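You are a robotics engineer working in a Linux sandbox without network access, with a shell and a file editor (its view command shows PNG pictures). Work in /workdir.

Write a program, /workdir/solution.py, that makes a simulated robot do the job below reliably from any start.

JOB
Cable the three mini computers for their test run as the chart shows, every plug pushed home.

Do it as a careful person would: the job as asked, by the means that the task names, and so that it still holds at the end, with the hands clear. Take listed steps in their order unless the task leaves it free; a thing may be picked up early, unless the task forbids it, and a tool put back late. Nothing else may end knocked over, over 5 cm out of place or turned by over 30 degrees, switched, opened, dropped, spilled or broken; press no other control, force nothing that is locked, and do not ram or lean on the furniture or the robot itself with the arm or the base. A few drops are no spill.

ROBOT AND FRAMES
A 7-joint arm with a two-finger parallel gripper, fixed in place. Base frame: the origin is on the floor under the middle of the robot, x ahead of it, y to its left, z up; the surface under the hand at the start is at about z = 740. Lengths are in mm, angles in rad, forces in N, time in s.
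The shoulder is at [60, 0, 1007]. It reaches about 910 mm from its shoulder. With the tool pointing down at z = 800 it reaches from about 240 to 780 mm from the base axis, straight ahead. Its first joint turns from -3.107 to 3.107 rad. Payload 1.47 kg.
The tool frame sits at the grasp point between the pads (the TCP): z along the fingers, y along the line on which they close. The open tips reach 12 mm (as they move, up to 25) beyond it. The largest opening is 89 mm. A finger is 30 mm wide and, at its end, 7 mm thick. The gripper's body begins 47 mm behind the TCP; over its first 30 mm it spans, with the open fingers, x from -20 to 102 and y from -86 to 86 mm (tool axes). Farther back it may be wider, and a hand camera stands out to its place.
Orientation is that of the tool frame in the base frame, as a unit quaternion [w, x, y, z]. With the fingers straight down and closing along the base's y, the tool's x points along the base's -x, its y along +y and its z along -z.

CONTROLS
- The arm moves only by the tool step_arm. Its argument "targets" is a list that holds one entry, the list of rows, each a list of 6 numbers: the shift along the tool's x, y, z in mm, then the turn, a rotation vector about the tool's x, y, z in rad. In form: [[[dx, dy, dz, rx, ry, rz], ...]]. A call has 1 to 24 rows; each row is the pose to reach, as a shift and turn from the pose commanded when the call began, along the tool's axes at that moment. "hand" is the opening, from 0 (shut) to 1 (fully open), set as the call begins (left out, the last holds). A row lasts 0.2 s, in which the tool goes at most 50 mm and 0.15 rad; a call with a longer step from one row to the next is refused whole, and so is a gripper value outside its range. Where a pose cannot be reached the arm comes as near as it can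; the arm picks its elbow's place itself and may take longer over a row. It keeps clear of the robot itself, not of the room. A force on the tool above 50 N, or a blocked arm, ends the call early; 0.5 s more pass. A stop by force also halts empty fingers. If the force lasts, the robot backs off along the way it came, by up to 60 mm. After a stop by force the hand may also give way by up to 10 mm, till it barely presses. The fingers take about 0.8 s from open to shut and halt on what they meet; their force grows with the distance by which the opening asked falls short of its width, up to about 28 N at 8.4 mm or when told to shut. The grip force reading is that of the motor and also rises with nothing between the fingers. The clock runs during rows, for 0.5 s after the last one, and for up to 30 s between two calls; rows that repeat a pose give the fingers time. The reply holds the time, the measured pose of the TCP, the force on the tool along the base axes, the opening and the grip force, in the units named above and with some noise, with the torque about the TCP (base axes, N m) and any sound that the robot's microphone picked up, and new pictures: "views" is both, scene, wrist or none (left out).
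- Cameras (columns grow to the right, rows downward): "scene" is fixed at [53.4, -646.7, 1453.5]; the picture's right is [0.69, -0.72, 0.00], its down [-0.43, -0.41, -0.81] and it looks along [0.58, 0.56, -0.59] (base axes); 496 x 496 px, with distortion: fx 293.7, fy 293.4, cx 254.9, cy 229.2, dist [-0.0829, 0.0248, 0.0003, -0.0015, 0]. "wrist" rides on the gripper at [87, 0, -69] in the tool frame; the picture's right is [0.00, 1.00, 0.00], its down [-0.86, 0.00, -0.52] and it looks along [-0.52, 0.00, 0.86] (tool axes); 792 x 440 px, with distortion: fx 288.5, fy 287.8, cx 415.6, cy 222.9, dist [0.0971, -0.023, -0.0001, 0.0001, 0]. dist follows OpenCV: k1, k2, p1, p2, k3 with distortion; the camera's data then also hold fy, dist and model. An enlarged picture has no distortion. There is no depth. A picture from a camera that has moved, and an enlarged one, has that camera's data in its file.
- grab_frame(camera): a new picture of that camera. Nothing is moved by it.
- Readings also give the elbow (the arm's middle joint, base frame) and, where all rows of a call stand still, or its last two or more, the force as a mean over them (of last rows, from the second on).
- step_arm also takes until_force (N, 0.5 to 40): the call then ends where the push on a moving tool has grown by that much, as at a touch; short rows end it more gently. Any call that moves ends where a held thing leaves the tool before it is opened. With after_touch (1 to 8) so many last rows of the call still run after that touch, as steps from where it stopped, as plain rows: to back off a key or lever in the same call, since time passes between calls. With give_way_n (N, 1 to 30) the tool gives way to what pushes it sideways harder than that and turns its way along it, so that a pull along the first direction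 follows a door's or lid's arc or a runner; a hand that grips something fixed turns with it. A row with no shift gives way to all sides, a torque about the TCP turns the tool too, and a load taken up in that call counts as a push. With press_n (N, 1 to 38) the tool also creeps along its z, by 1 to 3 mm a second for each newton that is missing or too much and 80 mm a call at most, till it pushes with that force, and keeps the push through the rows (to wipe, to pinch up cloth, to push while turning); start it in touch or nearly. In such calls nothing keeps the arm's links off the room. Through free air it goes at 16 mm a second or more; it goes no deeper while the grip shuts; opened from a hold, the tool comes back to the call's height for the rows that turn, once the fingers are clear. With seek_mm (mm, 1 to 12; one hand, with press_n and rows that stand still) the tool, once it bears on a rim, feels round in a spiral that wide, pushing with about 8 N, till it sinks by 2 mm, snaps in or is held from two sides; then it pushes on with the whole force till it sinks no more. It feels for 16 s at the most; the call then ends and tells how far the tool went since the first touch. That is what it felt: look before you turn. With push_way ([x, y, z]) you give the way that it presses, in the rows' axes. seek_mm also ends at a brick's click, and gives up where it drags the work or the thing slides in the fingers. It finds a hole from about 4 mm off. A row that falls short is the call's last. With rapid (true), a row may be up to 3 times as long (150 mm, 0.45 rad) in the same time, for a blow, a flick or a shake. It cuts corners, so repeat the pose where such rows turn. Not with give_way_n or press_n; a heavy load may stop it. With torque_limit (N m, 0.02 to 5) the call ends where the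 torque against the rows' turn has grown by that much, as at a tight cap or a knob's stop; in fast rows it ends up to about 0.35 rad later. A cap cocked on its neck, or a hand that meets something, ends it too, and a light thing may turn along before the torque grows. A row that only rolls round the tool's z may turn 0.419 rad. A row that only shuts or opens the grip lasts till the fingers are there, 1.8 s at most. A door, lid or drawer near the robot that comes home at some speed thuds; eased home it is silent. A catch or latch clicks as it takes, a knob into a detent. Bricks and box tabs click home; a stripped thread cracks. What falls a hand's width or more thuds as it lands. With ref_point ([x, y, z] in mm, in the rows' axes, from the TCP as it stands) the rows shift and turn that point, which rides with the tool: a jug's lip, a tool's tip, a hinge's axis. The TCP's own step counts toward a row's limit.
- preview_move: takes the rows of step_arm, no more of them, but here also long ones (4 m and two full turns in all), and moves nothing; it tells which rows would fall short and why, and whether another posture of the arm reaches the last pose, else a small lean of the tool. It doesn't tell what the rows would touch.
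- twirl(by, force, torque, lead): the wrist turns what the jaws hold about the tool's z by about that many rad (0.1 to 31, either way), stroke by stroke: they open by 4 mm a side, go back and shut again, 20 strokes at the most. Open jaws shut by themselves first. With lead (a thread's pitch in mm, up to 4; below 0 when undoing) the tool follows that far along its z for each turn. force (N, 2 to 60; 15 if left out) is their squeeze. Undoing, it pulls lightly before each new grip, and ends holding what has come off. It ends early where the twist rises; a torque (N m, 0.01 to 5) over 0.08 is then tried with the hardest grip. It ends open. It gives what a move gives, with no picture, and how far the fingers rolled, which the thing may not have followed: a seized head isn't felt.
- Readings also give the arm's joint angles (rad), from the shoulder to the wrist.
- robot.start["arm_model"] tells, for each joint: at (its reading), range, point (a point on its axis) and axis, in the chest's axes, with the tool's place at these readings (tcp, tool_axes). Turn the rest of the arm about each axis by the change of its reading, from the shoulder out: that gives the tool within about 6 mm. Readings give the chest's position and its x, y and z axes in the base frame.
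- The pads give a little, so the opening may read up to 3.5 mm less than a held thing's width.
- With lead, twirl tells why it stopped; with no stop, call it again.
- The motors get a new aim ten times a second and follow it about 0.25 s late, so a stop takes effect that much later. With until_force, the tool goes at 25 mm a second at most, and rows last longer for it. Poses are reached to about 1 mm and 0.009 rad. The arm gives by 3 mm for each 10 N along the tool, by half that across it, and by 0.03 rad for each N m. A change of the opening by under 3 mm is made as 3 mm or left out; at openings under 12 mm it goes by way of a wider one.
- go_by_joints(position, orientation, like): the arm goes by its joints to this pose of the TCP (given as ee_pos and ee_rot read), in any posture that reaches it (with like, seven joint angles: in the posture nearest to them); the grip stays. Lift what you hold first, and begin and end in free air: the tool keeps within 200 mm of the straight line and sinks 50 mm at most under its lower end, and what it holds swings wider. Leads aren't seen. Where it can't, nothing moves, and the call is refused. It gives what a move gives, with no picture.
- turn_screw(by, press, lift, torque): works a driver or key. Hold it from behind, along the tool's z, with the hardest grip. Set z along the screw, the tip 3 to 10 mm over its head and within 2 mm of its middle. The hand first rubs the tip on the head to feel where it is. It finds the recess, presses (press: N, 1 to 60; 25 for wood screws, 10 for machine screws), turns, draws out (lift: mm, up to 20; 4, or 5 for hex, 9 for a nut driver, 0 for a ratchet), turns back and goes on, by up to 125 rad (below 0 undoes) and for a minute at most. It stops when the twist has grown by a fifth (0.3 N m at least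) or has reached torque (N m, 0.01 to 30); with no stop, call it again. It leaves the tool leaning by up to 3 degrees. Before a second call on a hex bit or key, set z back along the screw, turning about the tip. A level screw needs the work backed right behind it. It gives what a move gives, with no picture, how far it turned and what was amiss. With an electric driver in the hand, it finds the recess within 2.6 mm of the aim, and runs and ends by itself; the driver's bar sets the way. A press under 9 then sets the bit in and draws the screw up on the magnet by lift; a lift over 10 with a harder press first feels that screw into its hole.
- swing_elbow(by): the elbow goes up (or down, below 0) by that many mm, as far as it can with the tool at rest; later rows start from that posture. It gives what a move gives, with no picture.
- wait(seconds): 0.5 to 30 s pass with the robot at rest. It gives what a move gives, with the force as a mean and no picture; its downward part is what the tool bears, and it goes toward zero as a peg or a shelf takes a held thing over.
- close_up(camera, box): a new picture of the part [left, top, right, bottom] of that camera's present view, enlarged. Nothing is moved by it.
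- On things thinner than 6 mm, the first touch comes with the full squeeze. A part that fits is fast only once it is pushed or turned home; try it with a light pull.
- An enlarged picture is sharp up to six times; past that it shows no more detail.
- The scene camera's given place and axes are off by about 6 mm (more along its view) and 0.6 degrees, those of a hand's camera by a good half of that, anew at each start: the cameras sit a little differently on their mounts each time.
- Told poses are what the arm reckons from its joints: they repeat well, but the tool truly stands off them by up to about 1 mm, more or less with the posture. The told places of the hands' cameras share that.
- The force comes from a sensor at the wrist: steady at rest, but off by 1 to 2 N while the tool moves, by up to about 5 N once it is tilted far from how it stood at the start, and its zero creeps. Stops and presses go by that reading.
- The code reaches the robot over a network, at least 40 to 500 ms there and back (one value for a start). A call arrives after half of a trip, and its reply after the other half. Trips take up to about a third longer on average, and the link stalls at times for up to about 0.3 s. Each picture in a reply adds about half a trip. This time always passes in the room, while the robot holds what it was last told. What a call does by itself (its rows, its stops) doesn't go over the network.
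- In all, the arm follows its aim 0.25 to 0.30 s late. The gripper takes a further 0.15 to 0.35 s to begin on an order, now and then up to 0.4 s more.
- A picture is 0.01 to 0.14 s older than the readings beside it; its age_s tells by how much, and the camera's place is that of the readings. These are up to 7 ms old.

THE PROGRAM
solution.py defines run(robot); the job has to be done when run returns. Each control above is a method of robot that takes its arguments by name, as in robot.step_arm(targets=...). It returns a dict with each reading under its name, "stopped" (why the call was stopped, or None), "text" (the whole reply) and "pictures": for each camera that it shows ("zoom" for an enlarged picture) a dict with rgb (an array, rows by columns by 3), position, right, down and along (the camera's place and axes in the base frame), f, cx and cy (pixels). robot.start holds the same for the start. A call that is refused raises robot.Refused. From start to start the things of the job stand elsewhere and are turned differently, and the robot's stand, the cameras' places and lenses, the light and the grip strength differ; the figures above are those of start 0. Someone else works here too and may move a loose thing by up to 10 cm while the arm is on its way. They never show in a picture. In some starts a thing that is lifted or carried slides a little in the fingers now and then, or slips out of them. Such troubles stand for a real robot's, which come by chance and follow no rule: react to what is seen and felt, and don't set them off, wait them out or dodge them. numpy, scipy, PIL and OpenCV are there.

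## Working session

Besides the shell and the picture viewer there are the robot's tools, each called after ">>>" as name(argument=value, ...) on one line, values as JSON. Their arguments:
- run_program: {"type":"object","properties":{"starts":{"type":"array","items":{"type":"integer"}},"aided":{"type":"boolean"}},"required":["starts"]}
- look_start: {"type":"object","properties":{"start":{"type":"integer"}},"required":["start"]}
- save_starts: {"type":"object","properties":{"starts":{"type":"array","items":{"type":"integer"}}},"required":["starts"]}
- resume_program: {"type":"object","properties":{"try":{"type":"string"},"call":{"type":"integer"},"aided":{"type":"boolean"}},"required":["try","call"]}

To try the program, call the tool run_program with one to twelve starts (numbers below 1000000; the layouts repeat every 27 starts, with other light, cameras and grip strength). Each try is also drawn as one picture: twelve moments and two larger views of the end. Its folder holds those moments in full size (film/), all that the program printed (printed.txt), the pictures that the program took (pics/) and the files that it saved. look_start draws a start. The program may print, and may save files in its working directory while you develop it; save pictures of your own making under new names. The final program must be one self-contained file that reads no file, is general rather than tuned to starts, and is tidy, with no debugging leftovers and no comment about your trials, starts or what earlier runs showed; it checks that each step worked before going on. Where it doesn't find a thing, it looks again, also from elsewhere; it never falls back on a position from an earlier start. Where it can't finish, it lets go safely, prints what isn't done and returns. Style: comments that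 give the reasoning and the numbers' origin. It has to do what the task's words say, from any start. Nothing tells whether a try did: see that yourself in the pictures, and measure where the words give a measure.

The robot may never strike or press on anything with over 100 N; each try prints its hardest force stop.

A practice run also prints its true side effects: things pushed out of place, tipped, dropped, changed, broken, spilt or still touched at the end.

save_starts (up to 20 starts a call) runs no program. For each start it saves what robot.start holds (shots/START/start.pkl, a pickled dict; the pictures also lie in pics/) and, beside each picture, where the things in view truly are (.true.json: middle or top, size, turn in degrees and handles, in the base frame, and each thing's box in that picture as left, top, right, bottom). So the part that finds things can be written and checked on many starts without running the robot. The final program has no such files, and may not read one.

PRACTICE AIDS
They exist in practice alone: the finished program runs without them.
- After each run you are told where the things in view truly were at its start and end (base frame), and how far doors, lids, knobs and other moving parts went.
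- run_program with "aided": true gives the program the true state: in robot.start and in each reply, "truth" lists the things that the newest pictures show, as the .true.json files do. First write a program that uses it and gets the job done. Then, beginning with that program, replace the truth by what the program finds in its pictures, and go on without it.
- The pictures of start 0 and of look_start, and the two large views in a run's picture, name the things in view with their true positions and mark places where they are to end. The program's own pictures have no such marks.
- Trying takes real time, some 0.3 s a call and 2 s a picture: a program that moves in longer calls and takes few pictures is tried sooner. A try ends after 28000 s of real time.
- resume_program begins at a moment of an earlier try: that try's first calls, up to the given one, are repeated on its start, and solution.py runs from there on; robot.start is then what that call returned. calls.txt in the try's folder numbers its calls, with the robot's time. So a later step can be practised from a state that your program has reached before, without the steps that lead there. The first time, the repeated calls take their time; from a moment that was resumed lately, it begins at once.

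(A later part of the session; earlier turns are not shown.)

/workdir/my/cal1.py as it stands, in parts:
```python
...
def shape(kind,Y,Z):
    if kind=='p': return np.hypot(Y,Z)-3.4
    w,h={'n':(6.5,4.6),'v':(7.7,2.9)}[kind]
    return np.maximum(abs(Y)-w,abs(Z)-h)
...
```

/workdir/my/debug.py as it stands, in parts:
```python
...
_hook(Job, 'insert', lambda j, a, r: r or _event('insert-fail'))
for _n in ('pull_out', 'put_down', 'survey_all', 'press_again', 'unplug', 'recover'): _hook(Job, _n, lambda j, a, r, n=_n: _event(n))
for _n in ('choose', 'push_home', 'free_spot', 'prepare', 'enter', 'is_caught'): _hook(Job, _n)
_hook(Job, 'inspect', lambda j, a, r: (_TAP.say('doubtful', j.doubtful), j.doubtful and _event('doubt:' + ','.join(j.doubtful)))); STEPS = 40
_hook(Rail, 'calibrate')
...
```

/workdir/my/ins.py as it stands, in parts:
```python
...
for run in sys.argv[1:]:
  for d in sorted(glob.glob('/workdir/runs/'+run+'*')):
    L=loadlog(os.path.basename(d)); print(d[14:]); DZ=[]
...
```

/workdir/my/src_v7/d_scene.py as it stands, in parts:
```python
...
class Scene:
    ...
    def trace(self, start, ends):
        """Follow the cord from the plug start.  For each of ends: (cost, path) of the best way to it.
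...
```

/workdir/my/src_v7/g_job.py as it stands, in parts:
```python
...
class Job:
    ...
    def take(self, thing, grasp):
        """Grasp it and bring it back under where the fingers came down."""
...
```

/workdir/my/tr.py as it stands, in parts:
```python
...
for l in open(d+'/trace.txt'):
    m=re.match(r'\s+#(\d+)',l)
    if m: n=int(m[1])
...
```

```bash
cd /workdir/my; cat fin.py; python fin.py 022_start54 2 3 4 5; cp w.png w1.png; grep -v '^      #' ../runs/022_start58/trace.txt | grep -v '^choose\|^free_spot\|^pick\|^enter\|^ \[\|^push_home' | sed 's/\[\[.*//' | cut -c1-250 | sed -n 1,200p | grep -n -i 'blue\|survey_all' | head -70
```

```text
# fin.py RUN [k ...]: the last survey pictures of a run, upright
from off import *
L=loadlog(sys.argv[1]); idx=[i for i,l in enumerate(L) if 'wrist' in l[2].get('pictures',{})][-6:]
ks=[int(k) for k in sys.argv[2:]] or [2,3]
cv2.imwrite('w.png',np.vstack([cv2.resize(decoded(L[idx[k]][2])['pictures']['wrist']['rgb'][::-1,::-1,::-1],None,fx=1.5,fy=1.5,interpolation=cv2.INTER_CUBIC)[130:] for k in ks]))
24:take_stock(6 views, (5), -40.36) -> (scene, (Lead(<blue [576.6 -40.4 749.2] y-49 p-10 r-6 s0.64 > <blue [565.7 -51.3 746.5] y-45 p-0 r0 s0.65 > n78))) [2.1s]
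25:best_option(NETWORK 3-BLUE NET, Lead(<blue [576.6 -40.4 749.2] y-49 p-10 r-6 s0.64 > <blue [565.7 -51.3 746.5] y-45 p-0 r0 s0.65 > n78), scene) -> (10.06, <blue [576.6 -40.4 749.2] y-49 p-10 r-6 s0.64 >, NETWORK 3, -1, <grasp c8.9 b21 (2.5, 2.5) t0.4
27:best_option(BLUE 12V-HUB C, Lead(<black [ 561.  -216.7  746. ] y23 p0 r0 s0.90 > <black [ 577.6 -255.1  746. ] y23 p-0 r0 s0.91 > n78), scene) -> (0.65, <black [ 577.6 -255.1  746. ] y23 p-0 r0 s0.91 >, HUB C, 1, <grasp c0.2 b6 (5, 5) t0.08  e[0. 0.]
31:best_option(BLUE 12V-HUB C, Lead(<black [ 563.1 -216.3  746. ] y33 p0 r0 s0.93 > <black [ 615.3 -335.8  787. ] y0 p0 r0 s0.90 HUB C> n78), scene) -> (0.50, <black [ 563.1 -216.3  746. ] y33 p0 r0 s0.93 >, BLUE 12V, 1, <grasp c0.2 b6 (5, 5) t0.08  e[0
33:insert((<black [ 563.  -216.5  746. ] y33 p0 r0 s0.93 >, [-6.1 -0.  21.2], 0.08, False), BLUE 12V) -> True [0.0s]
34:take_stock(6 views, (5), -45.87) -> (scene, (Lead(<blue [576.8 -40.4 749.4] y-48 p-12 r-2 s0.59 > <blue [566.  -51.3 746.5] y-45 p-0 r0 s0.64 > n79))) [2.4s]
35:best_option(NETWORK 3-BLUE NET, Lead(<blue [576.8 -40.4 749.4] y-48 p-12 r-2 s0.59 > <blue [566.  -51.3 746.5] y-45 p-0 r0 s0.64 > n79), scene) -> (12.45, <blue [566.  -51.3 746.5] y-45 p-0 r0 s0.64 >, BLUE NET, -1, <grasp c11.9 b21 (2, 6) t0.40 shal
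65:survey_all() -> scene [5.1s]
71:take_stock(6 views, (5), -45.85) -> (scene, (Lead(<blue [ 595.6 -100.   748.4] y-60 p-0 r6 s0.42 > <blue [ 590.6 -122.1  746.5] y-39 p0 r-0 s0.54 > n2))) [2.0s]
72:take_stock(12 views, (5), -111.07) -> (scene, (Lead(<blue [ 596.6 -100.2  746.5] y-60 p-0 r0 s0.44 > <blue [ 590.7 -122.2  746.5] y-39 p0 r-0 s0.56 > n2))) [2.3s]
73:best_option(NETWORK 3-BLUE NET, Lead(<blue [ 596.6 -100.2  746.5] y-60 p-0 r0 s0.44 > <blue [ 590.7 -122.2  746.5] y-39 p0 r-0 s0.56 > n2), scene) -> (9.94, <blue [ 590.7 -122.2  746.5] y-39 p0 r-0 s0.56 >, BLUE NET, -1, <grasp c9.7 b21 (2, 6) t0.40 
82:take_stock(6 views, (5), -111.16) -> (scene, (Lead(<blue [597.2 -98.4 746.5] y-59 p-0 r0 s0.73 > <blue [ 572.6 -136.8  746.5] y-54 p0 r0 s0.83 > n2))) [1.8s]
83:best_option(NETWORK 3-BLUE NET, Lead(<blue [597.2 -98.4 746.5] y-59 p-0 r0 s0.73 > <blue [ 572.6 -136.8  746.5] y-54 p0 r0 s0.83 > n2), scene) -> (2.44, <blue [ 572.6 -136.8  746.5] y-54 p0 r0 s0.83 >, BLUE NET, -1, <grasp c2.1 b6 (5, 5) t0.08  e[-35
84:take(<blue [ 572.6 -136.8  746.5] y-54 p-0 r0 s0.85 >, <grasp c2.1 b6 (5, 5) t0.08  e[-35. -35.]>) -> (<blue [ 572.6 -136.8  746.5] y-54 p-0 r0 s0.85 >, [-6.1 -0.  21.2], 0.08, False) [0.1s]
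85:insert((<blue [ 572.6 -136.8  746.5] y-54 p-0 r0 s0.85 >, [-6.1 -0.  21.2], 0.08, False), BLUE NET) -> True [0.1s]
86:take_stock(6 views, (5), -98.44) -> (scene, (Lead(<blue [597.5 -98.3 746.5] y-59 p-0 r0 s0.69 > <blue [ 615.2 -132.7  787. ] y0 p0 r0 s0.90 BLUE NET> n2))) [1.4s]
87:best_option(NETWORK 3-BLUE NET, Lead(<blue [597.5 -98.3 746.5] y-59 p-0 r0 s0.69 > <blue [ 615.2 -132.7  787. ] y0 p0 r0 s0.90 BLUE NET> n2), scene) -> (43.59, <blue [597.5 -98.3 746.5] y-59 p-0 r0 s0.69 >, NETWORK 3, -1, <grasp c42.2 b6 (6, 2) t0.08
88:pull_out(Lead(<blue [597.5 -98.3 746.5] y-59 p-0 r0 s0.69 > <blue [ 615.2 -132.7  787. ] y0 p0 r0 s0.90 BLUE NET> n2), <blue [597.5 -98.3 746.5] y-59 p-0 r0 s0.69 >, scene) -> False [0.0s]
89:take_stock(6 views, (5), -98.30) -> (scene, (Lead(<blue [597.4 -97.7 746.5] y-58 p-0 r0 s0.56 > <blue [ 615.2 -132.7  787. ] y0 p0 r0 s0.90 BLUE NET> n2))) [1.5s]
90:best_option(NETWORK 3-BLUE NET, Lead(<blue [597.4 -97.7 746.5] y-58 p-0 r0 s0.56 > <blue [ 615.2 -132.7  787. ] y0 p0 r0 s0.90 BLUE NET> n2), scene) -> (44.40, <blue [597.4 -97.7 746.5] y-58 p-0 r0 s0.56 >, NETWORK 3, -1, <grasp c43.0 b6 (5, 5) t0.08
91:pull_out(Lead(<blue [597.4 -97.7 746.5] y-58 p-0 r0 s0.56 > <blue [ 615.2 -132.7  787. ] y0 p0 r0 s0.90 BLUE NET> n2), <blue [597.4 -97.7 746.5] y-58 p-0 r0 s0.56 >, scene) -> False [0.0s]
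92:take_stock(6 views, (5), -97.73) -> (scene, (Lead(<blue [597.2 -97.8 746.5] y-58 p-0 r0 s0.62 > <blue [ 615.2 -132.7  787. ] y0 p0 r0 s0.90 BLUE NET> n2))) [1.8s]
93:best_option(NETWORK 3-BLUE NET, Lead(<blue [597.2 -97.8 746.5] y-58 p-0 r0 s0.62 > <blue [ 615.2 -132.7  787. ] y0 p0 r0 s0.90 BLUE NET> n2), scene) -> (44.77, <blue [597.2 -97.8 746.5] y-58 p-0 r0 s0.62 >, NETWORK 3, -1, <grasp c43.4 b6 (6, 2) t0.08
94:pull_out(Lead(<blue [597.2 -97.8 746.5] y-58 p-0 r0 s0.62 > <blue [ 615.2 -132.7  787. ] y0 p0 r0 s0.90 BLUE NET> n2), <blue [597.2 -97.8 746.5] y-58 p-0 r0 s0.62 >, scene) -> False [0.1s]
95:take_stock(6 views, (5), -97.82) -> (scene, (Lead(<blue [597.4 -97.7 746.5] y-57 p-0 r0 s0.58 > <blue [ 615.2 -132.7  787. ] y0 p0 r0 s0.90 BLUE NET> n2))) [1.4s]
96:best_option(NETWORK 3-BLUE NET, Lead(<blue [597.4 -97.7 746.5] y-57 p-0 r0 s0.58 > <blue [ 615.2 -132.7  787. ] y0 p0 r0 s0.90 BLUE NET> n2), scene) -> (44.92, <blue [597.4 -97.7 746.5] y-57 p-0 r0 s0.58 >, NETWORK 3, -1, <grasp c43.5 b6 (5, 5) t0.08
97:pull_out(Lead(<blue [597.4 -97.7 746.5] y-57 p-0 r0 s0.58 > <blue [ 615.2 -132.7  787. ] y0 p0 r0 s0.90 BLUE NET> n2), <blue [597.4 -97.7 746.5] y-57 p-0 r0 s0.58 >, scene) -> False [0.0s]
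98:take_stock(12 views, (2, 3, 4, 5, 6)) -> (scene, (Lead(<blue [597.2 -98.2 746.5] y-59 p-0 r0 s0.58 > <blue [ 615.2 -132.7  787. ] y0 p0 r0 s0.90 BLUE NET> n2))) [3.4s]
99:survey_all() -> scene [4.2s]
100:take_stock(6 views, (5), -98.16) -> (scene, (Lead(<blue [597.6 -97.8 746.5] y-58 p-0 r0 s0.59 > <blue [ 615.2 -132.7  787. ] y0 p0 r0 s0.90 BLUE NET> n2))) [1.5s]
101:best_option(NETWORK 3-BLUE NET, Lead(<blue [597.6 -97.8 746.5] y-58 p-0 r0 s0.59 > <blue [ 615.2 -132.7  787. ] y0 p0 r0 s0.90 BLUE NET> n2), scene) -> (44.57, <blue [597.6 -97.8 746.5] y-58 p-0 r0 s0.59 >, NETWORK 3, -1, <grasp c43.2 b6 (5, 5) t0.08
102:pull_out(Lead(<blue [597.6 -97.8 746.5] y-58 p-0 r0 s0.59 > <blue [ 615.2 -132.7  787. ] y0 p0 r0 s0.90 BLUE NET> n2), <blue [597.6 -97.8 746.5] y-58 p-0 r0 s0.59 >, scene) -> False [0.0s]
103:take_stock(6 views, (5), -97.81) -> (scene, (Lead(<blue [597.5 -97.9 746.5] y-58 p-0 r0 s0.72 > <blue [ 615.2 -132.7  787. ] y0 p0 r0 s0.90 BLUE NET> n2))) [1.5s]
104:best_option(NETWORK 3-BLUE NET, Lead(<blue [597.5 -97.9 746.5] y-58 p-0 r0 s0.72 > <blue [ 615.2 -132.7  787. ] y0 p0 r0 s0.90 BLUE NET> n2), scene) -> (42.61, <blue [597.5 -97.9 746.5] y-58 p-0 r0 s0.72 >, NETWORK 3, -1, <grasp c41.2 b6 (5, 5) t0.08
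105:pull_out(Lead(<blue [597.5 -97.9 746.5] y-58 p-0 r0 s0.72 > <blue [ 615.2 -132.7  787. ] y0 p0 r0 s0.90 BLUE NET> n2), <blue [597.5 -97.9 746.5] y-58 p-0 r0 s0.72 >, scene) -> False [0.0s]
106:take_stock(6 views, (5), -97.89) -> (scene, (Lead(<blue [597.4 -97.9 746.5] y-58 p-0 r0 s0.58 > <blue [ 615.2 -132.7  787. ] y0 p0 r0 s0.90 BLUE NET> n2))) [1.6s]
107:best_option(NETWORK 3-BLUE NET, Lead(<blue [597.4 -97.9 746.5] y-58 p-0 r0 s0.58 > <blue [ 615.2 -132.7  787. ] y0 p0 r0 s0.90 BLUE NET> n2), scene) -> (44.37, <blue [597.4 -97.9 746.5] y-58 p-0 r0 s0.58 >, NETWORK 3, -1, <grasp c43.0 b6 (5, 5) t0.08
108:pull_out(Lead(<blue [597.4 -97.9 746.5] y-58 p-0 r0 s0.58 > <blue [ 615.2 -132.7  787. ] y0 p0 r0 s0.90 BLUE NET> n2), <blue [597.4 -97.9 746.5] y-58 p-0 r0 s0.58 >, scene) -> False [0.0s]
109:take_stock(6 views, (5), -97.92) -> (scene, (Lead(<blue [597.1 -97.9 746.5] y-58 p-0 r0 s0.70 > <blue [ 615.2 -132.7  787. ] y0 p0 r0 s0.90 BLUE NET> n2))) [1.5s]
110:best_option(NETWORK 3-BLUE NET, Lead(<blue [597.1 -97.9 746.5] y-58 p-0 r0 s0.70 > <blue [ 615.2 -132.7  787. ] y0 p0 r0 s0.90 BLUE NET> n2), scene) -> (44.13, <blue [597.1 -97.9 746.5] y-58 p-0 r0 s0.70 >, NETWORK 3, -1, <grasp c42.7 b6 (5, 5) t0.08
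111:pull_out(Lead(<blue [597.1 -97.9 746.5] y-58 p-0 r0 s0.70 > <blue [ 615.2 -132.7  787. ] y0 p0 r0 s0.90 BLUE NET> n2), <blue [597.1 -97.9 746.5] y-58 p-0 r0 s0.70 >, scene) -> False [0.0s]
112:take_stock(12 views, (2, 3, 4, 5, 6)) -> (scene, (Lead(<blue [597.2 -97.7 746.5] y-58 p-0 r0 s0.64 > <blue [ 615.2 -132.7  787. ] y0 p0 r0 s0.90 BLUE NET> n2))) [3.7s]
113:survey_all() -> scene [4.6s]
114:take_stock(6 views, (5), -97.73) -> (scene, (Lead(<blue [597.2 -97.9 746.5] y-58 p-0 r0 s0.70 > <blue [ 615.2 -132.7  787. ] y0 p0 r0 s0.90 BLUE NET> n2))) [1.6s]
115:best_option(NETWORK 3-BLUE NET, Lead(<blue [597.2 -97.9 746.5] y-58 p-0 r0 s0.70 > <blue [ 615.2 -132.7  787. ] y0 p0 r0 s0.90 BLUE NET> n2), scene) -> (43.91, <blue [597.2 -97.9 746.5] y-58 p-0 r0 s0.70 >, NETWORK 3, -1, <grasp c42.5 b6 (6, 2) t0.08
116:pull_out(Lead(<blue [597.2 -97.9 746.5] y-58 p-0 r0 s0.70 > <blue [ 615.2 -132.7  787. ] y0 p0 r0 s0.90 BLUE NET> n2), <blue [597.2 -97.9 746.5] y-58 p-0 r0 s0.70 >, scene) -> False [0.1s]
117:take_stock(6 views, (5), -97.90) -> (scene, (Lead(<blue [597.5 -97.8 746.5] y-58 p-0 r0 s0.60 > <blue [ 615.2 -132.7  787. ] y0 p0 r0 s0.90 BLUE NET> n2))) [1.9s]
118:best_option(NETWORK 3-BLUE NET, Lead(<blue [597.5 -97.8 746.5] y-58 p-0 r0 s0.60 > <blue [ 615.2 -132.7  787. ] y0 p0 r0 s0.90 BLUE NET> n2), scene) -> (44.53, <blue [597.5 -97.8 746.5] y-58 p-0 r0 s0.60 >, NETWORK 3, -1, <grasp c43.1 b6 (5, 5) t0.08
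119:pull_out(Lead(<blue [597.5 -97.8 746.5] y-58 p-0 r0 s0.60 > <blue [ 615.2 -132.7  787. ] y0 p0 r0 s0.90 BLUE NET> n2), <blue [597.5 -97.8 746.5] y-58 p-0 r0 s0.60 >, scene) -> False [0.1s]
120:take_stock(6 views, (5), -97.85) -> (scene, (Lead(<blue [597.3 -98.2 746.5] y-58 p-0 r0 s0.70 > <blue [ 615.2 -132.7  787. ] y0 p0 r0 s0.90 BLUE NET> n2))) [1.9s]
121:best_option(NETWORK 3-BLUE NET, Lead(<blue [597.3 -98.2 746.5] y-58 p-0 r0 s0.70 > <blue [ 615.2 -132.7  787. ] y0 p0 r0 s0.90 BLUE NET> n2), scene) -> (43.61, <blue [597.3 -98.2 746.5] y-58 p-0 r0 s0.70 >, NETWORK 3, -1, <grasp c42.2 b6 (5, 5) t0.08
122:pull_out(Lead(<blue [597.3 -98.2 746.5] y-58 p-0 r0 s0.70 > <blue [ 615.2 -132.7  787. ] y0 p0 r0 s0.90 BLUE NET> n2), <blue [597.3 -98.2 746.5] y-58 p-0 r0 s0.70 >, scene) -> False [0.1s]
123:take_stock(6 views, (5), -98.15) -> (scene, (Lead(<blue [597.7 -97.8 746.5] y-58 p-0 r0 s0.62 > <blue [ 615.2 -132.7  787. ] y0 p0 r0 s0.90 BLUE NET> n2))) [1.8s]
124:best_option(NETWORK 3-BLUE NET, Lead(<blue [597.7 -97.8 746.5] y-58 p-0 r0 s0.62 > <blue [ 615.2 -132.7  787. ] y0 p0 r0 s0.90 BLUE NET> n2), scene) -> (44.20, <blue [597.7 -97.8 746.5] y-58 p-0 r0 s0.62 >, NETWORK 3, -1, <grasp c42.8 b6 (5, 5) t0.08
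125:pull_out(Lead(<blue [597.7 -97.8 746.5] y-58 p-0 r0 s0.62 > <blue [ 615.2 -132.7  787. ] y0 p0 r0 s0.90 BLUE NET> n2), <blue [597.7 -97.8 746.5] y-58 p-0 r0 s0.62 >, scene) -> False [0.1s]
126:take_stock(12 views, (2, 3, 4, 5, 6)) -> (scene, (Lead(<blue [597.1 -97.5 746.5] y-58 p-0 r0 s0.58 > <blue [ 615.2 -132.7  787. ] y0 p0 r0 s0.90 BLUE NET> n2))) [3.1s]
127:survey_all() -> scene [4.0s]
128:take_stock(6 views, (5), -97.49) -> (scene, (Lead(<blue [597.5 -97.6 746.5] y-57 p-0 r0 s0.60 > <blue [ 615.2 -132.7  787. ] y0 p0 r0 s0.90 BLUE NET> n2))) [1.7s]
129:best_option(NETWORK 3-BLUE NET, Lead(<blue [597.5 -97.6 746.5] y-57 p-0 r0 s0.60 > <blue [ 615.2 -132.7  787. ] y0 p0 r0 s0.90 BLUE NET> n2), scene) -> (44.53, <blue [597.5 -97.6 746.5] y-57 p-0 r0 s0.60 >, NETWORK 3, -1, <grasp c43.1 b6 (5, 5) t0.08
130:pull_out(Lead(<blue [597.5 -97.6 746.5] y-57 p-0 r0 s0.60 > <blue [ 615.2 -132.7  787. ] y0 p0 r0 s0.90 BLUE NET> n2), <blue [597.5 -97.6 746.5] y-57 p-0 r0 s0.60 >, scene) -> False [0.1s]
131:take_stock(6 views, (5), -97.65) -> (scene, (Lead(<blue [597.3 -98.1 746.5] y-58 p-0 r0 s0.68 > <blue [ 615.2 -132.7  787. ] y0 p0 r0 s0.90 BLUE NET> n2))) [1.8s]
132:best_option(NETWORK 3-BLUE NET, Lead(<blue [597.3 -98.1 746.5] y-58 p-0 r0 s0.68 > <blue [ 615.2 -132.7  787. ] y0 p0 r0 s0.90 BLUE NET> n2), scene) -> (44.05, <blue [597.3 -98.1 746.5] y-58 p-0 r0 s0.68 >, NETWORK 3, -1, <grasp c42.7 b6 (6, 2) t0.08
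133:pull_out(Lead(<blue [597.3 -98.1 746.5] y-58 p-0 r0 s0.68 > <blue [ 615.2 -132.7  787. ] y0 p0 r0 s0.90 BLUE NET> n2), <blue [597.3 -98.1 746.5] y-58 p-0 r0 s0.68 >, scene) -> False [0.1s]
134:take_stock(6 views, (5), -98.06) -> (scene, (Lead(<blue [597.3 -97.9 746.5] y-58 p-0 r0 s0.58 > <blue [ 615.2 -132.7  787. ] y0 p0 r0 s0.90 BLUE NET> n2))) [2.0s]
135:best_option(NETWORK 3-BLUE NET, Lead(<blue [597.3 -97.9 746.5] y-58 p-0 r0 s0.58 > <blue [ 615.2 -132.7  787. ] y0 p0 r0 s0.90 BLUE NET> n2), scene) -> (44.23, <blue [597.3 -97.9 746.5] y-58 p-0 r0 s0.58 >, NETWORK 3, -1, <grasp c42.8 b6 (5, 5) t0.08
136:pull_out(Lead(<blue [597.3 -97.9 746.5] y-58 p-0 r0 s0.58 > <blue [ 615.2 -132.7  787. ] y0 p0 r0 s0.90 BLUE NET> n2), <blue [597.3 -97.9 746.5] y-58 p-0 r0 s0.58 >, scene) -> False [0.1s]
137:take_stock(6 views, (5), -97.91) -> (scene, (Lead(<blue [597.6 -98.  746.5] y-58 p-0 r0 s0.71 > <blue [ 615.2 -132.7  787. ] y0 p0 r0 s0.90 BLUE NET> n2))) [1.7s]
138:best_option(NETWORK 3-BLUE NET, Lead(<blue [597.6 -98.  746.5] y-58 p-0 r0 s0.71 > <blue [ 615.2 -132.7  787. ] y0 p0 r0 s0.90 BLUE NET> n2), scene) -> (44.34, <blue [597.6 -98.  746.5] y-58 p-0 r0 s0.71 >, NETWORK 3, -1, <grasp c43.0 b6 (5, 5) t0.08
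139:pull_out(Lead(<blue [597.6 -98.  746.5] y-58 p-0 r0 s0.71 > <blue [ 615.2 -132.7  787. ] y0 p0 r0 s0.90 BLUE NET> n2), <blue [597.6 -98.  746.5] y-58 p-0 r0 s0.71 >, scene) -> False [0.0s]
140:take_stock(12 views, (2, 3, 4, 5, 6)) -> (scene, (Lead(<blue [597.5 -98.1 746.5] y-58 p-0 r0 s0.58 > <blue [ 615.2 -132.7  787. ] y0 p0 r0 s0.90 BLUE NET> n2))) [4.1s]
```

View /workdir/my/w1.png

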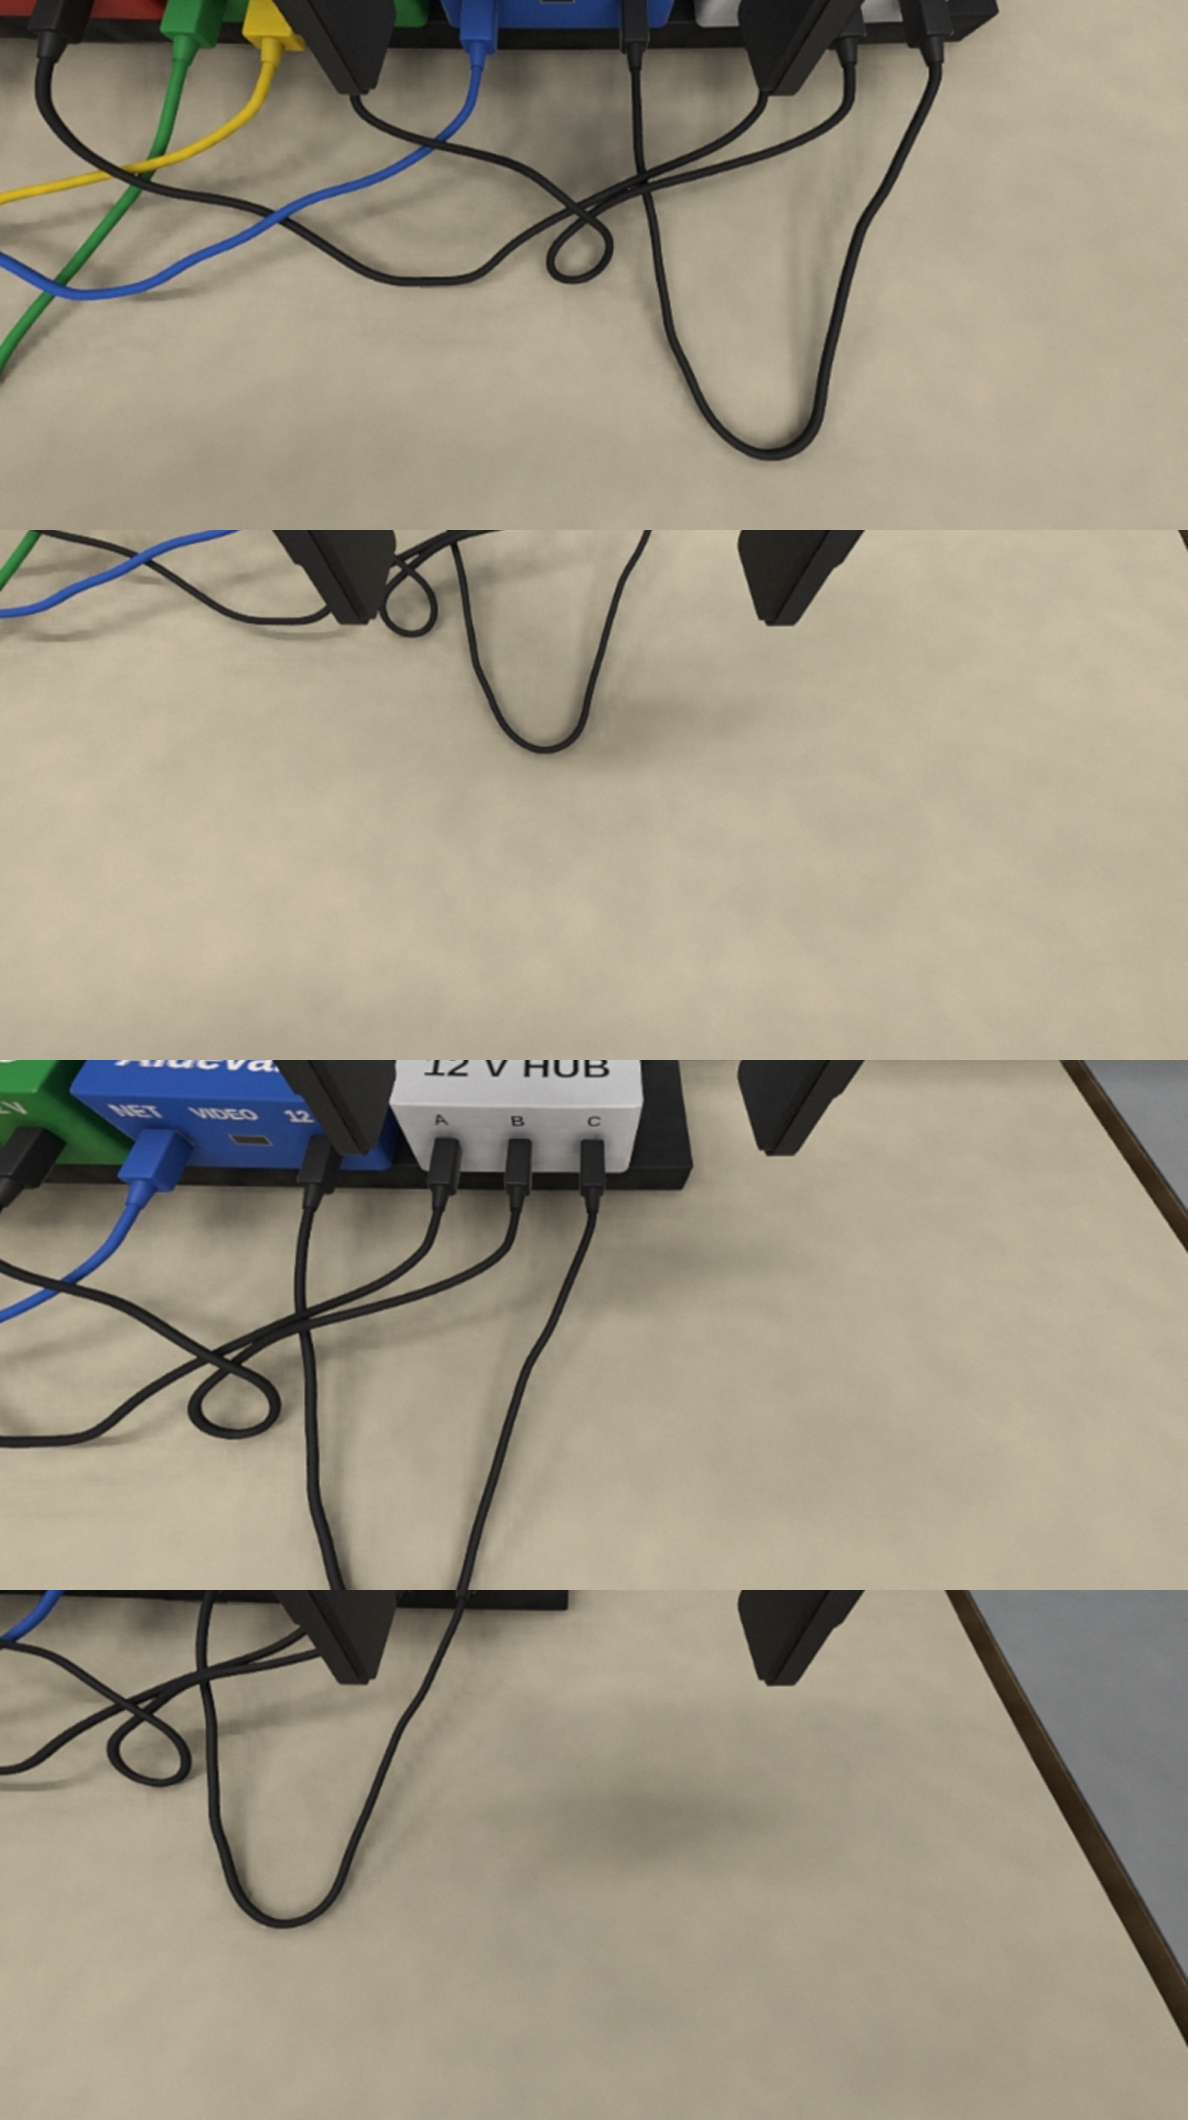

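```bash
cd /workdir/my; cat > tops.py <<'E'
# tops.py RUN n n n ... : top views side by side (3 per row)
import cv2,numpy as np,sys,glob
d=glob.glob('/workdir/runs/'+sys.argv[1]+'*')[0]
ims=[cv2.imread(f'{d}/top_{int(n):03d}.png') for n in sys.argv[2:]]
ims=[cv2.resize(i,(600,int(600*i.shape[0]/i.shape[1])),interpolation=cv2.INTER_AREA) for i in ims]
h=max(i.shape[0] for i in ims); ims=[np.pad(i,((0,h-i.shape[0]),(0,0),(0,0))) for i in ims]
while len(ims)%3: ims.append(ims[0]*0)
cv2.imwrite('w.png',np.vstack([np.hstack(ims[k:k+3]) for k in range(0,len(ims),3)]))
E
cat > ev.py <<'E'
# ev.py RUN [a b]: the compact story of a run
import re,sys,glob
d=glob.glob('/workdir/runs/'+sys.argv[1]+'*')[0]; a,b=(int(sys.argv[2]),int(sys.argv[3])) if len(sys.argv)>2 else (0,9999); n=0
def P(s): return re.sub(r'\s+',' ',re.sub(r'(\d)\.\d+(?=[ \]])',r'\1',s))
for l in open(d+'/trace.txt'):
    m=re.match(r'\s+#(\d+)',l)
    if m: n=int(m[1]); continue
    if not a<=n<=b: continue
    if l.startswith('best_option'): print(n,P(l.split('scene) -> ')[1])[:170])
    elif l.startswith(('insert','press','unplug','put_down','pull_out','survey_all','recover','doubtful','tipping')): print(n,l.split('(')[0],l.rsplit('->',1)[-1].split(' [')[0].strip()[:30])
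    elif l.startswith('take(') and '-> None' in l: print(n,'take failed')
    elif l.startswith('free_spot'): print(n,'step',P(l.rsplit('->',1)[1])[:22])
E
python ev.py 022_start58 0 566; ls ../runs/022_start58/top* | sed 's/.*top_//; s/.png//' | tr '\n' ' '
```

```text
38 (1.26, <red [416. 164 746] y25 p0 r-0 s0 >, NETWORK 1, -1, <grasp c0 b6 (5, 5) t0 e[0. 0.]>) [0.1s] 
55 insert True
67 (4.84, <red [512 109 746] y-54 p-0 r0 s0 >, RED NET, -1, <grasp c4 b21 (5, 5) t0 e[ 0. 12.]>) [0.1s] 
67 step  [34 49 0. ] [0.0s] 
77 pull_out True
83 (0.61, <red [542 154 746] y-56 p0 r0 s0 >, RED NET, -1, <grasp c0 b6 (5, 5) t0 e[0. 0.]>) [0.0s] 
105 insert True
114 (2.70, <green [521 29 746] y28 p0 r-0 s0 >, GREEN NET, 1, <grasp c0 b6 (5, 5) t0 e[0. 0.]>) [0.1s] 
134 insert True
143 (2.79, <green [606 85 749. ] y23 p-5 r-5 s0 >, NETWORK 2, -1, <grasp c2 b10 (5, 5) t0 e[-8. 8.]>) [0.0s] 
166 insert True
178 (10.06, <blue [576 -40 749] y-49 p-10 r-6 s0 >, NETWORK 3, -1, <grasp c8 b21 (2.5, 2.5) t0 shallow e[-35. 35.]>) [0.1s] 
187 (0.65, <black [ 577 -255 746. ] y23 p-0 r0 s0 >, HUB C, 1, <grasp c0 b6 (5, 5) t0 e[0. 0.]>) [0.1s] 
202 insert True
211 (0.50, <black [ 563 -216 746. ] y33 p0 r0 s0 >, BLUE 12V, 1, <grasp c0 b6 (5, 5) t0 e[0. 0.]>) [0.0s] 
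228 insert True
237 (12.45, <blue [566. -51 746] y-45 p-0 r0 s0 >, BLUE NET, -1, <grasp c11 b21 (2, 6) t0 shallow e[-36. 0.]>) [0.1s] 
243 (3.33, <black [469 -80 746. ] y-84 p-0 r-0 s0 >, HUB A, 0, <grasp c0 b6 (5, 5) t0 FLIP e[0. 0.]>) [0.2s] 
261 insert True
288 (1.14, <black [485 -91 746. ] y-113 p0 r-0 s0 >, RED 12V, -1, <grasp c0 b6 (5, 5) t0 e[0. 0.]>) [0.0s] 
308 insert True
320 (1.12, <black [ 575 -367 746. ] y16 p0 r0 s0 >, HUB B, 1, <grasp c0 b6 (5, 5) t0 e[0. 0.]>) [0.1s] 
336 insert True
345 (24.84, <black [ 605 -316 746. ] y-15 p0 r0 s0 >, GREEN 12V, 1, <grasp c23 b6 (6, 2) t0 e[-35. 35.]>) [0.2s] 
345 step  [-66 -81 0. ] [0.0s] 
354 take failed
354 pull_out True
360 (24.10, <black [ 610 -314 746. ] y-9 p0 r0 s0 >, GREEN 12V, 1, <grasp c22 b6 (5, 5) t0 e[-35. 35.]>) [0.1s] 
360 step  [-80 -67 0. ] [0.0s] 
369 take failed
369 pull_out True
375 (25.43, <black [ 609 -293 746. ] y17 p0 r-0 s0 >, GREEN 12V, 1, <grasp c24 b6 (6, 2) t0 e[-50. 0.]>) [0.2s] 
381 (25.20, <black [ 608 -293 746. ] y17 p-0 r-0 s0 >, GREEN 12V, 1, <grasp c24 b10 (6, 2) t0 e[-50. 0.]>) [0.2s] 
381 step  [-75 26 0. ] [0.0s] 
396 pull_out True
411 survey_all scene
420 (2.69, <black [ 517 -214 746. ] y69 p0 r-0 s0 >, GREEN 12V, 1, <grasp c1 b6 (5, 5) t0 e[ -0. -36.]>) [0.1s] 
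439 insert True
460 (9.94, <blue [ 590 -122 746] y-39 p0 r-0 s0 >, BLUE NET, -1, <grasp c9 b21 (2, 6) t0 shallow e[-50. 0.]>) [0.5s] 
469 (1.87, <yellow [522 320 746. ] y11 p-0 r-0 s0 >, MONITOR VIDEO, -1, <grasp c1 b6 (5, 5) t0 e[17. 17.]>) [0.1s] 
488 insert True
497 (3.16, <yellow [570 252 746. ] y-22 p0 r-0 s0 >, GREEN VIDEO, -1, <grasp c1 b6 (5, 5) t0 e[-25. 25.]>) [0.1s] 
515 insert True
527 (2.44, <blue [ 572 -136 746] y-54 p0 r0 s0 >, BLUE NET, -1, <grasp c2 b6 (5, 5) t0 e[-35. -35.]>) [0.7s] 
553 insert True
565 (43.59, <blue [597 -98 746] y-59 p-0 r0 s0 >, NETWORK 3, -1, <grasp c42 b6 (6, 2) t0 e[0. 0.]>) [0.5s] 
565 pull_out False
029 038 067 083 114 143 178 187 211 237 243 273 282 288 320 345 360 375 381 411 420 448 454 460 469 497 527 565 571 577 583 598 607 613 619 625 640 649 655 661 667 682 691 697 703 709 724 733 739 745 751 757 
```

```bash
cd /workdir/my; python tops.py 022_start58 29 143 178 237 345 460 527 565 571; cp w.png w1.png; python fin.py 022_start58 0 2
```

```text
(no output)
```

View /workdir/my/w1.png

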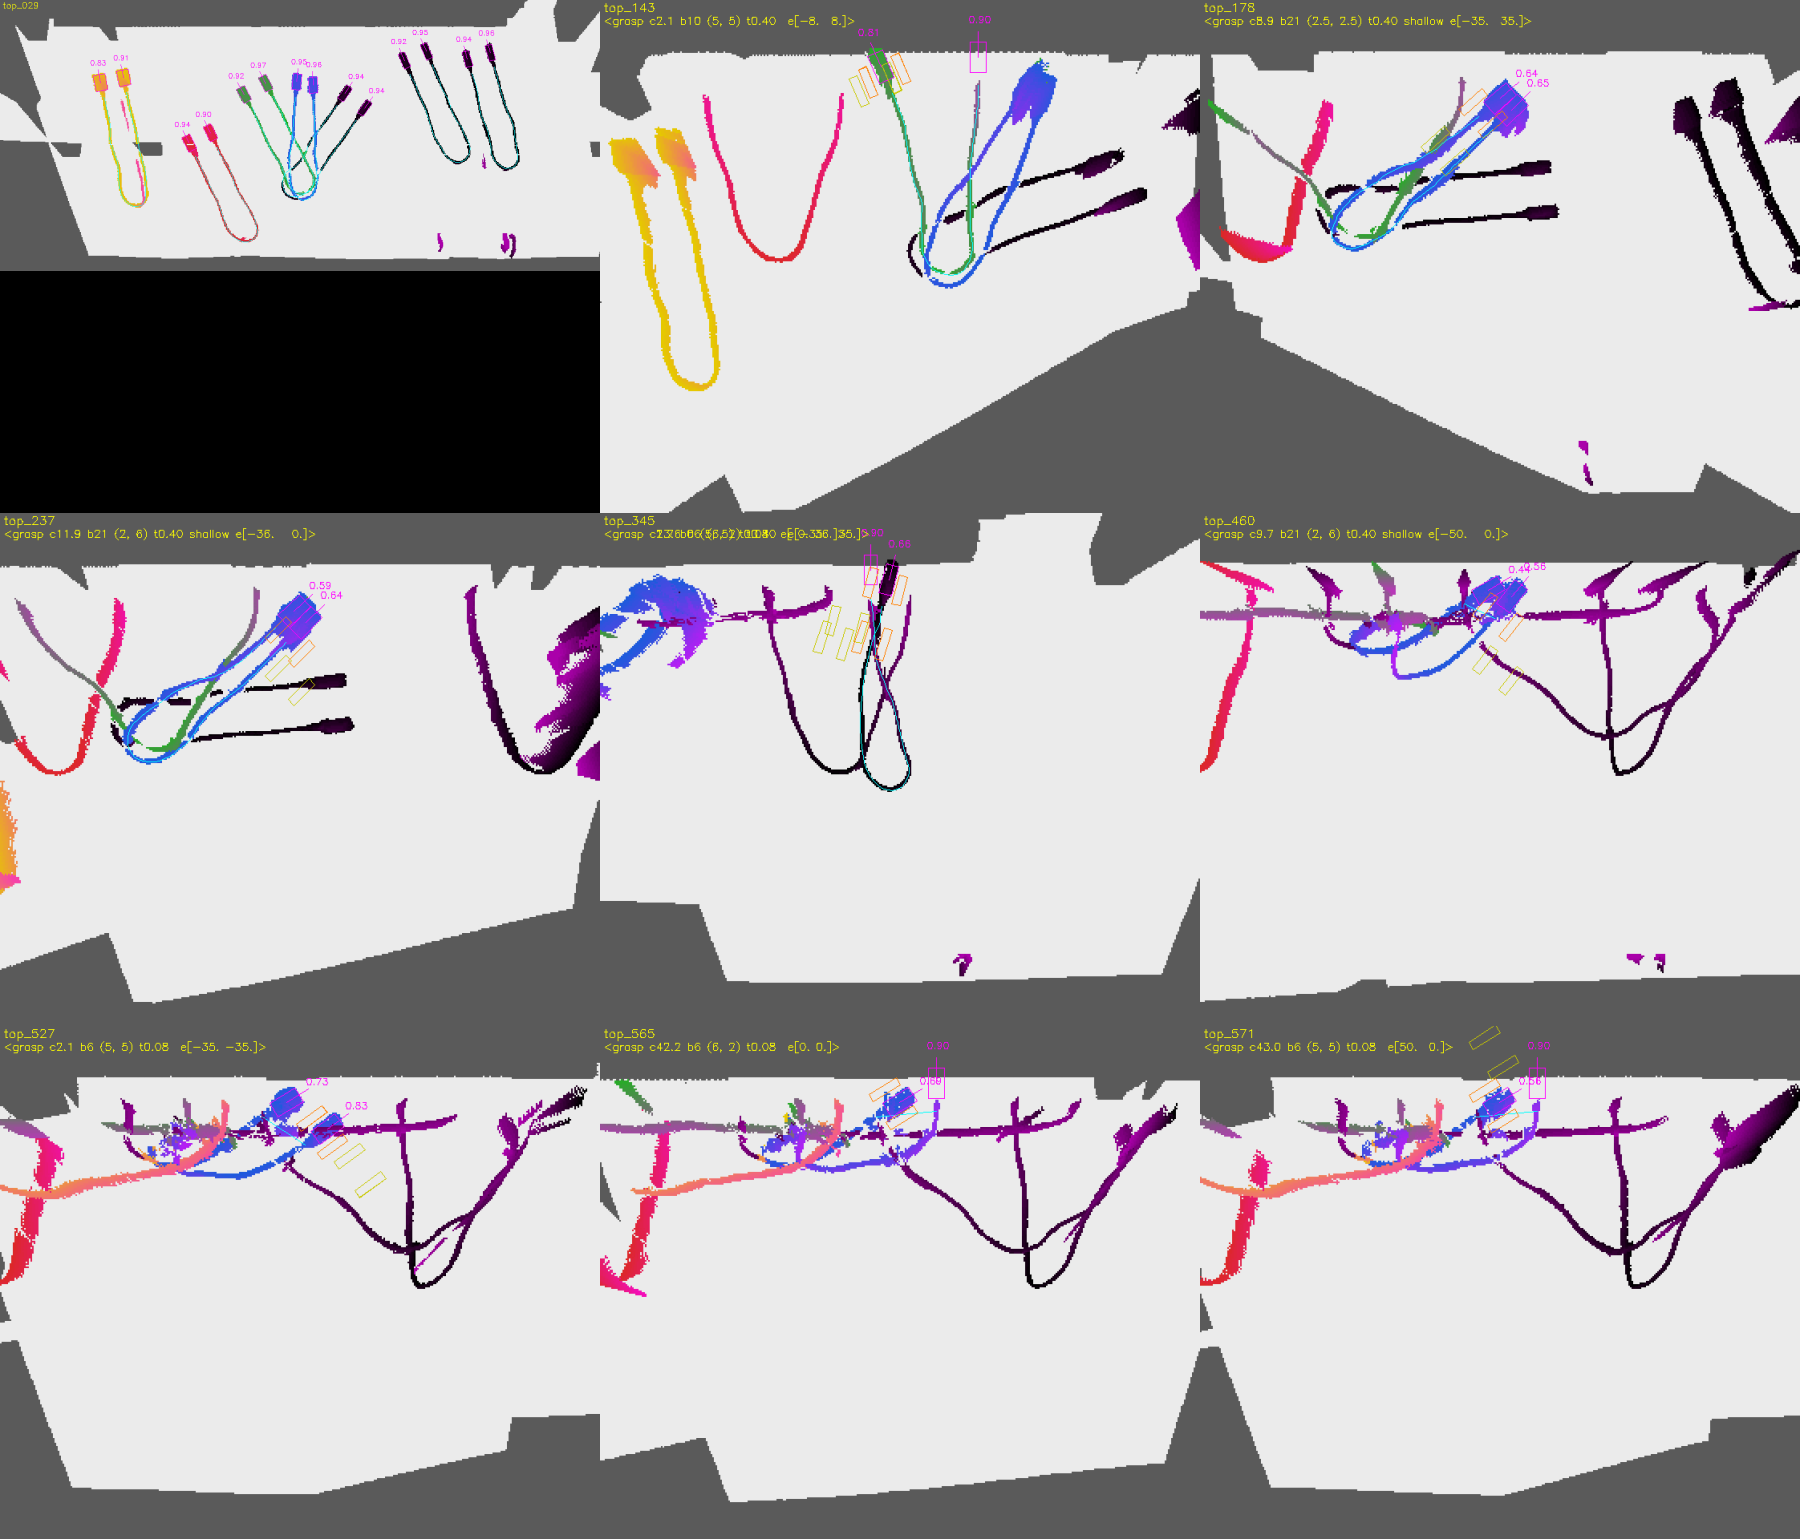

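View /workdir/my/w.png

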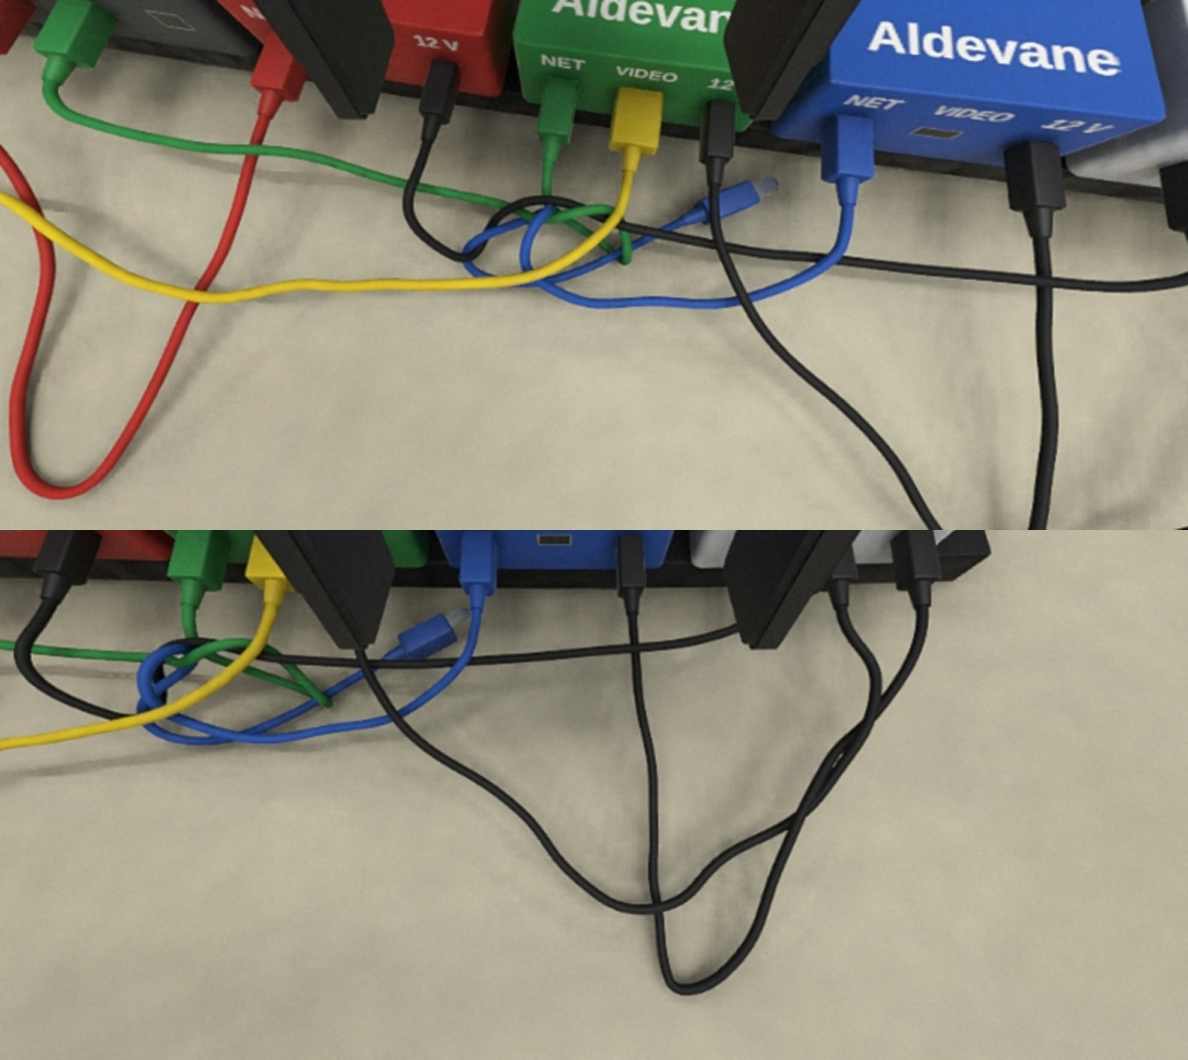

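```bash
cd /workdir/my; cat > lay.py <<'E'
import cv2,numpy as np,glob,re
seen={}
for d in sorted(glob.glob('/workdir/runs/0*_start*')):
    if int(d.split('/')[-1][:3]) in range(15,22): continue
    t=sorted(glob.glob(d+'/top_0[23]*.png'))
    if t: seen[int(d.split('start')[1])%27]=(d,t[0])
ims=[]
for k in sorted(seen):
    i=cv2.imread(seen[k][1]); i=cv2.resize(i,(480,216),interpolation=cv2.INTER_AREA); cv2.putText(i,'L%d %s'%(k,seen[k][0].split('/')[-1]),(150,208),0,0.55,(0,0,255),2); ims.append(i)
while len(ims)%4: ims.append(ims[0]*0)
cv2.imwrite('w.png',np.vstack([np.hstack(ims[k:k+4]) for k in range(0,len(ims),4)])); print(sorted(seen))
E
python lay.py
```

```text
[0, 1, 2, 3, 4, 5, 6, 7, 9, 11, 12, 14, 15, 16, 17, 18, 19, 20, 21, 22, 23, 24, 25, 26]
```

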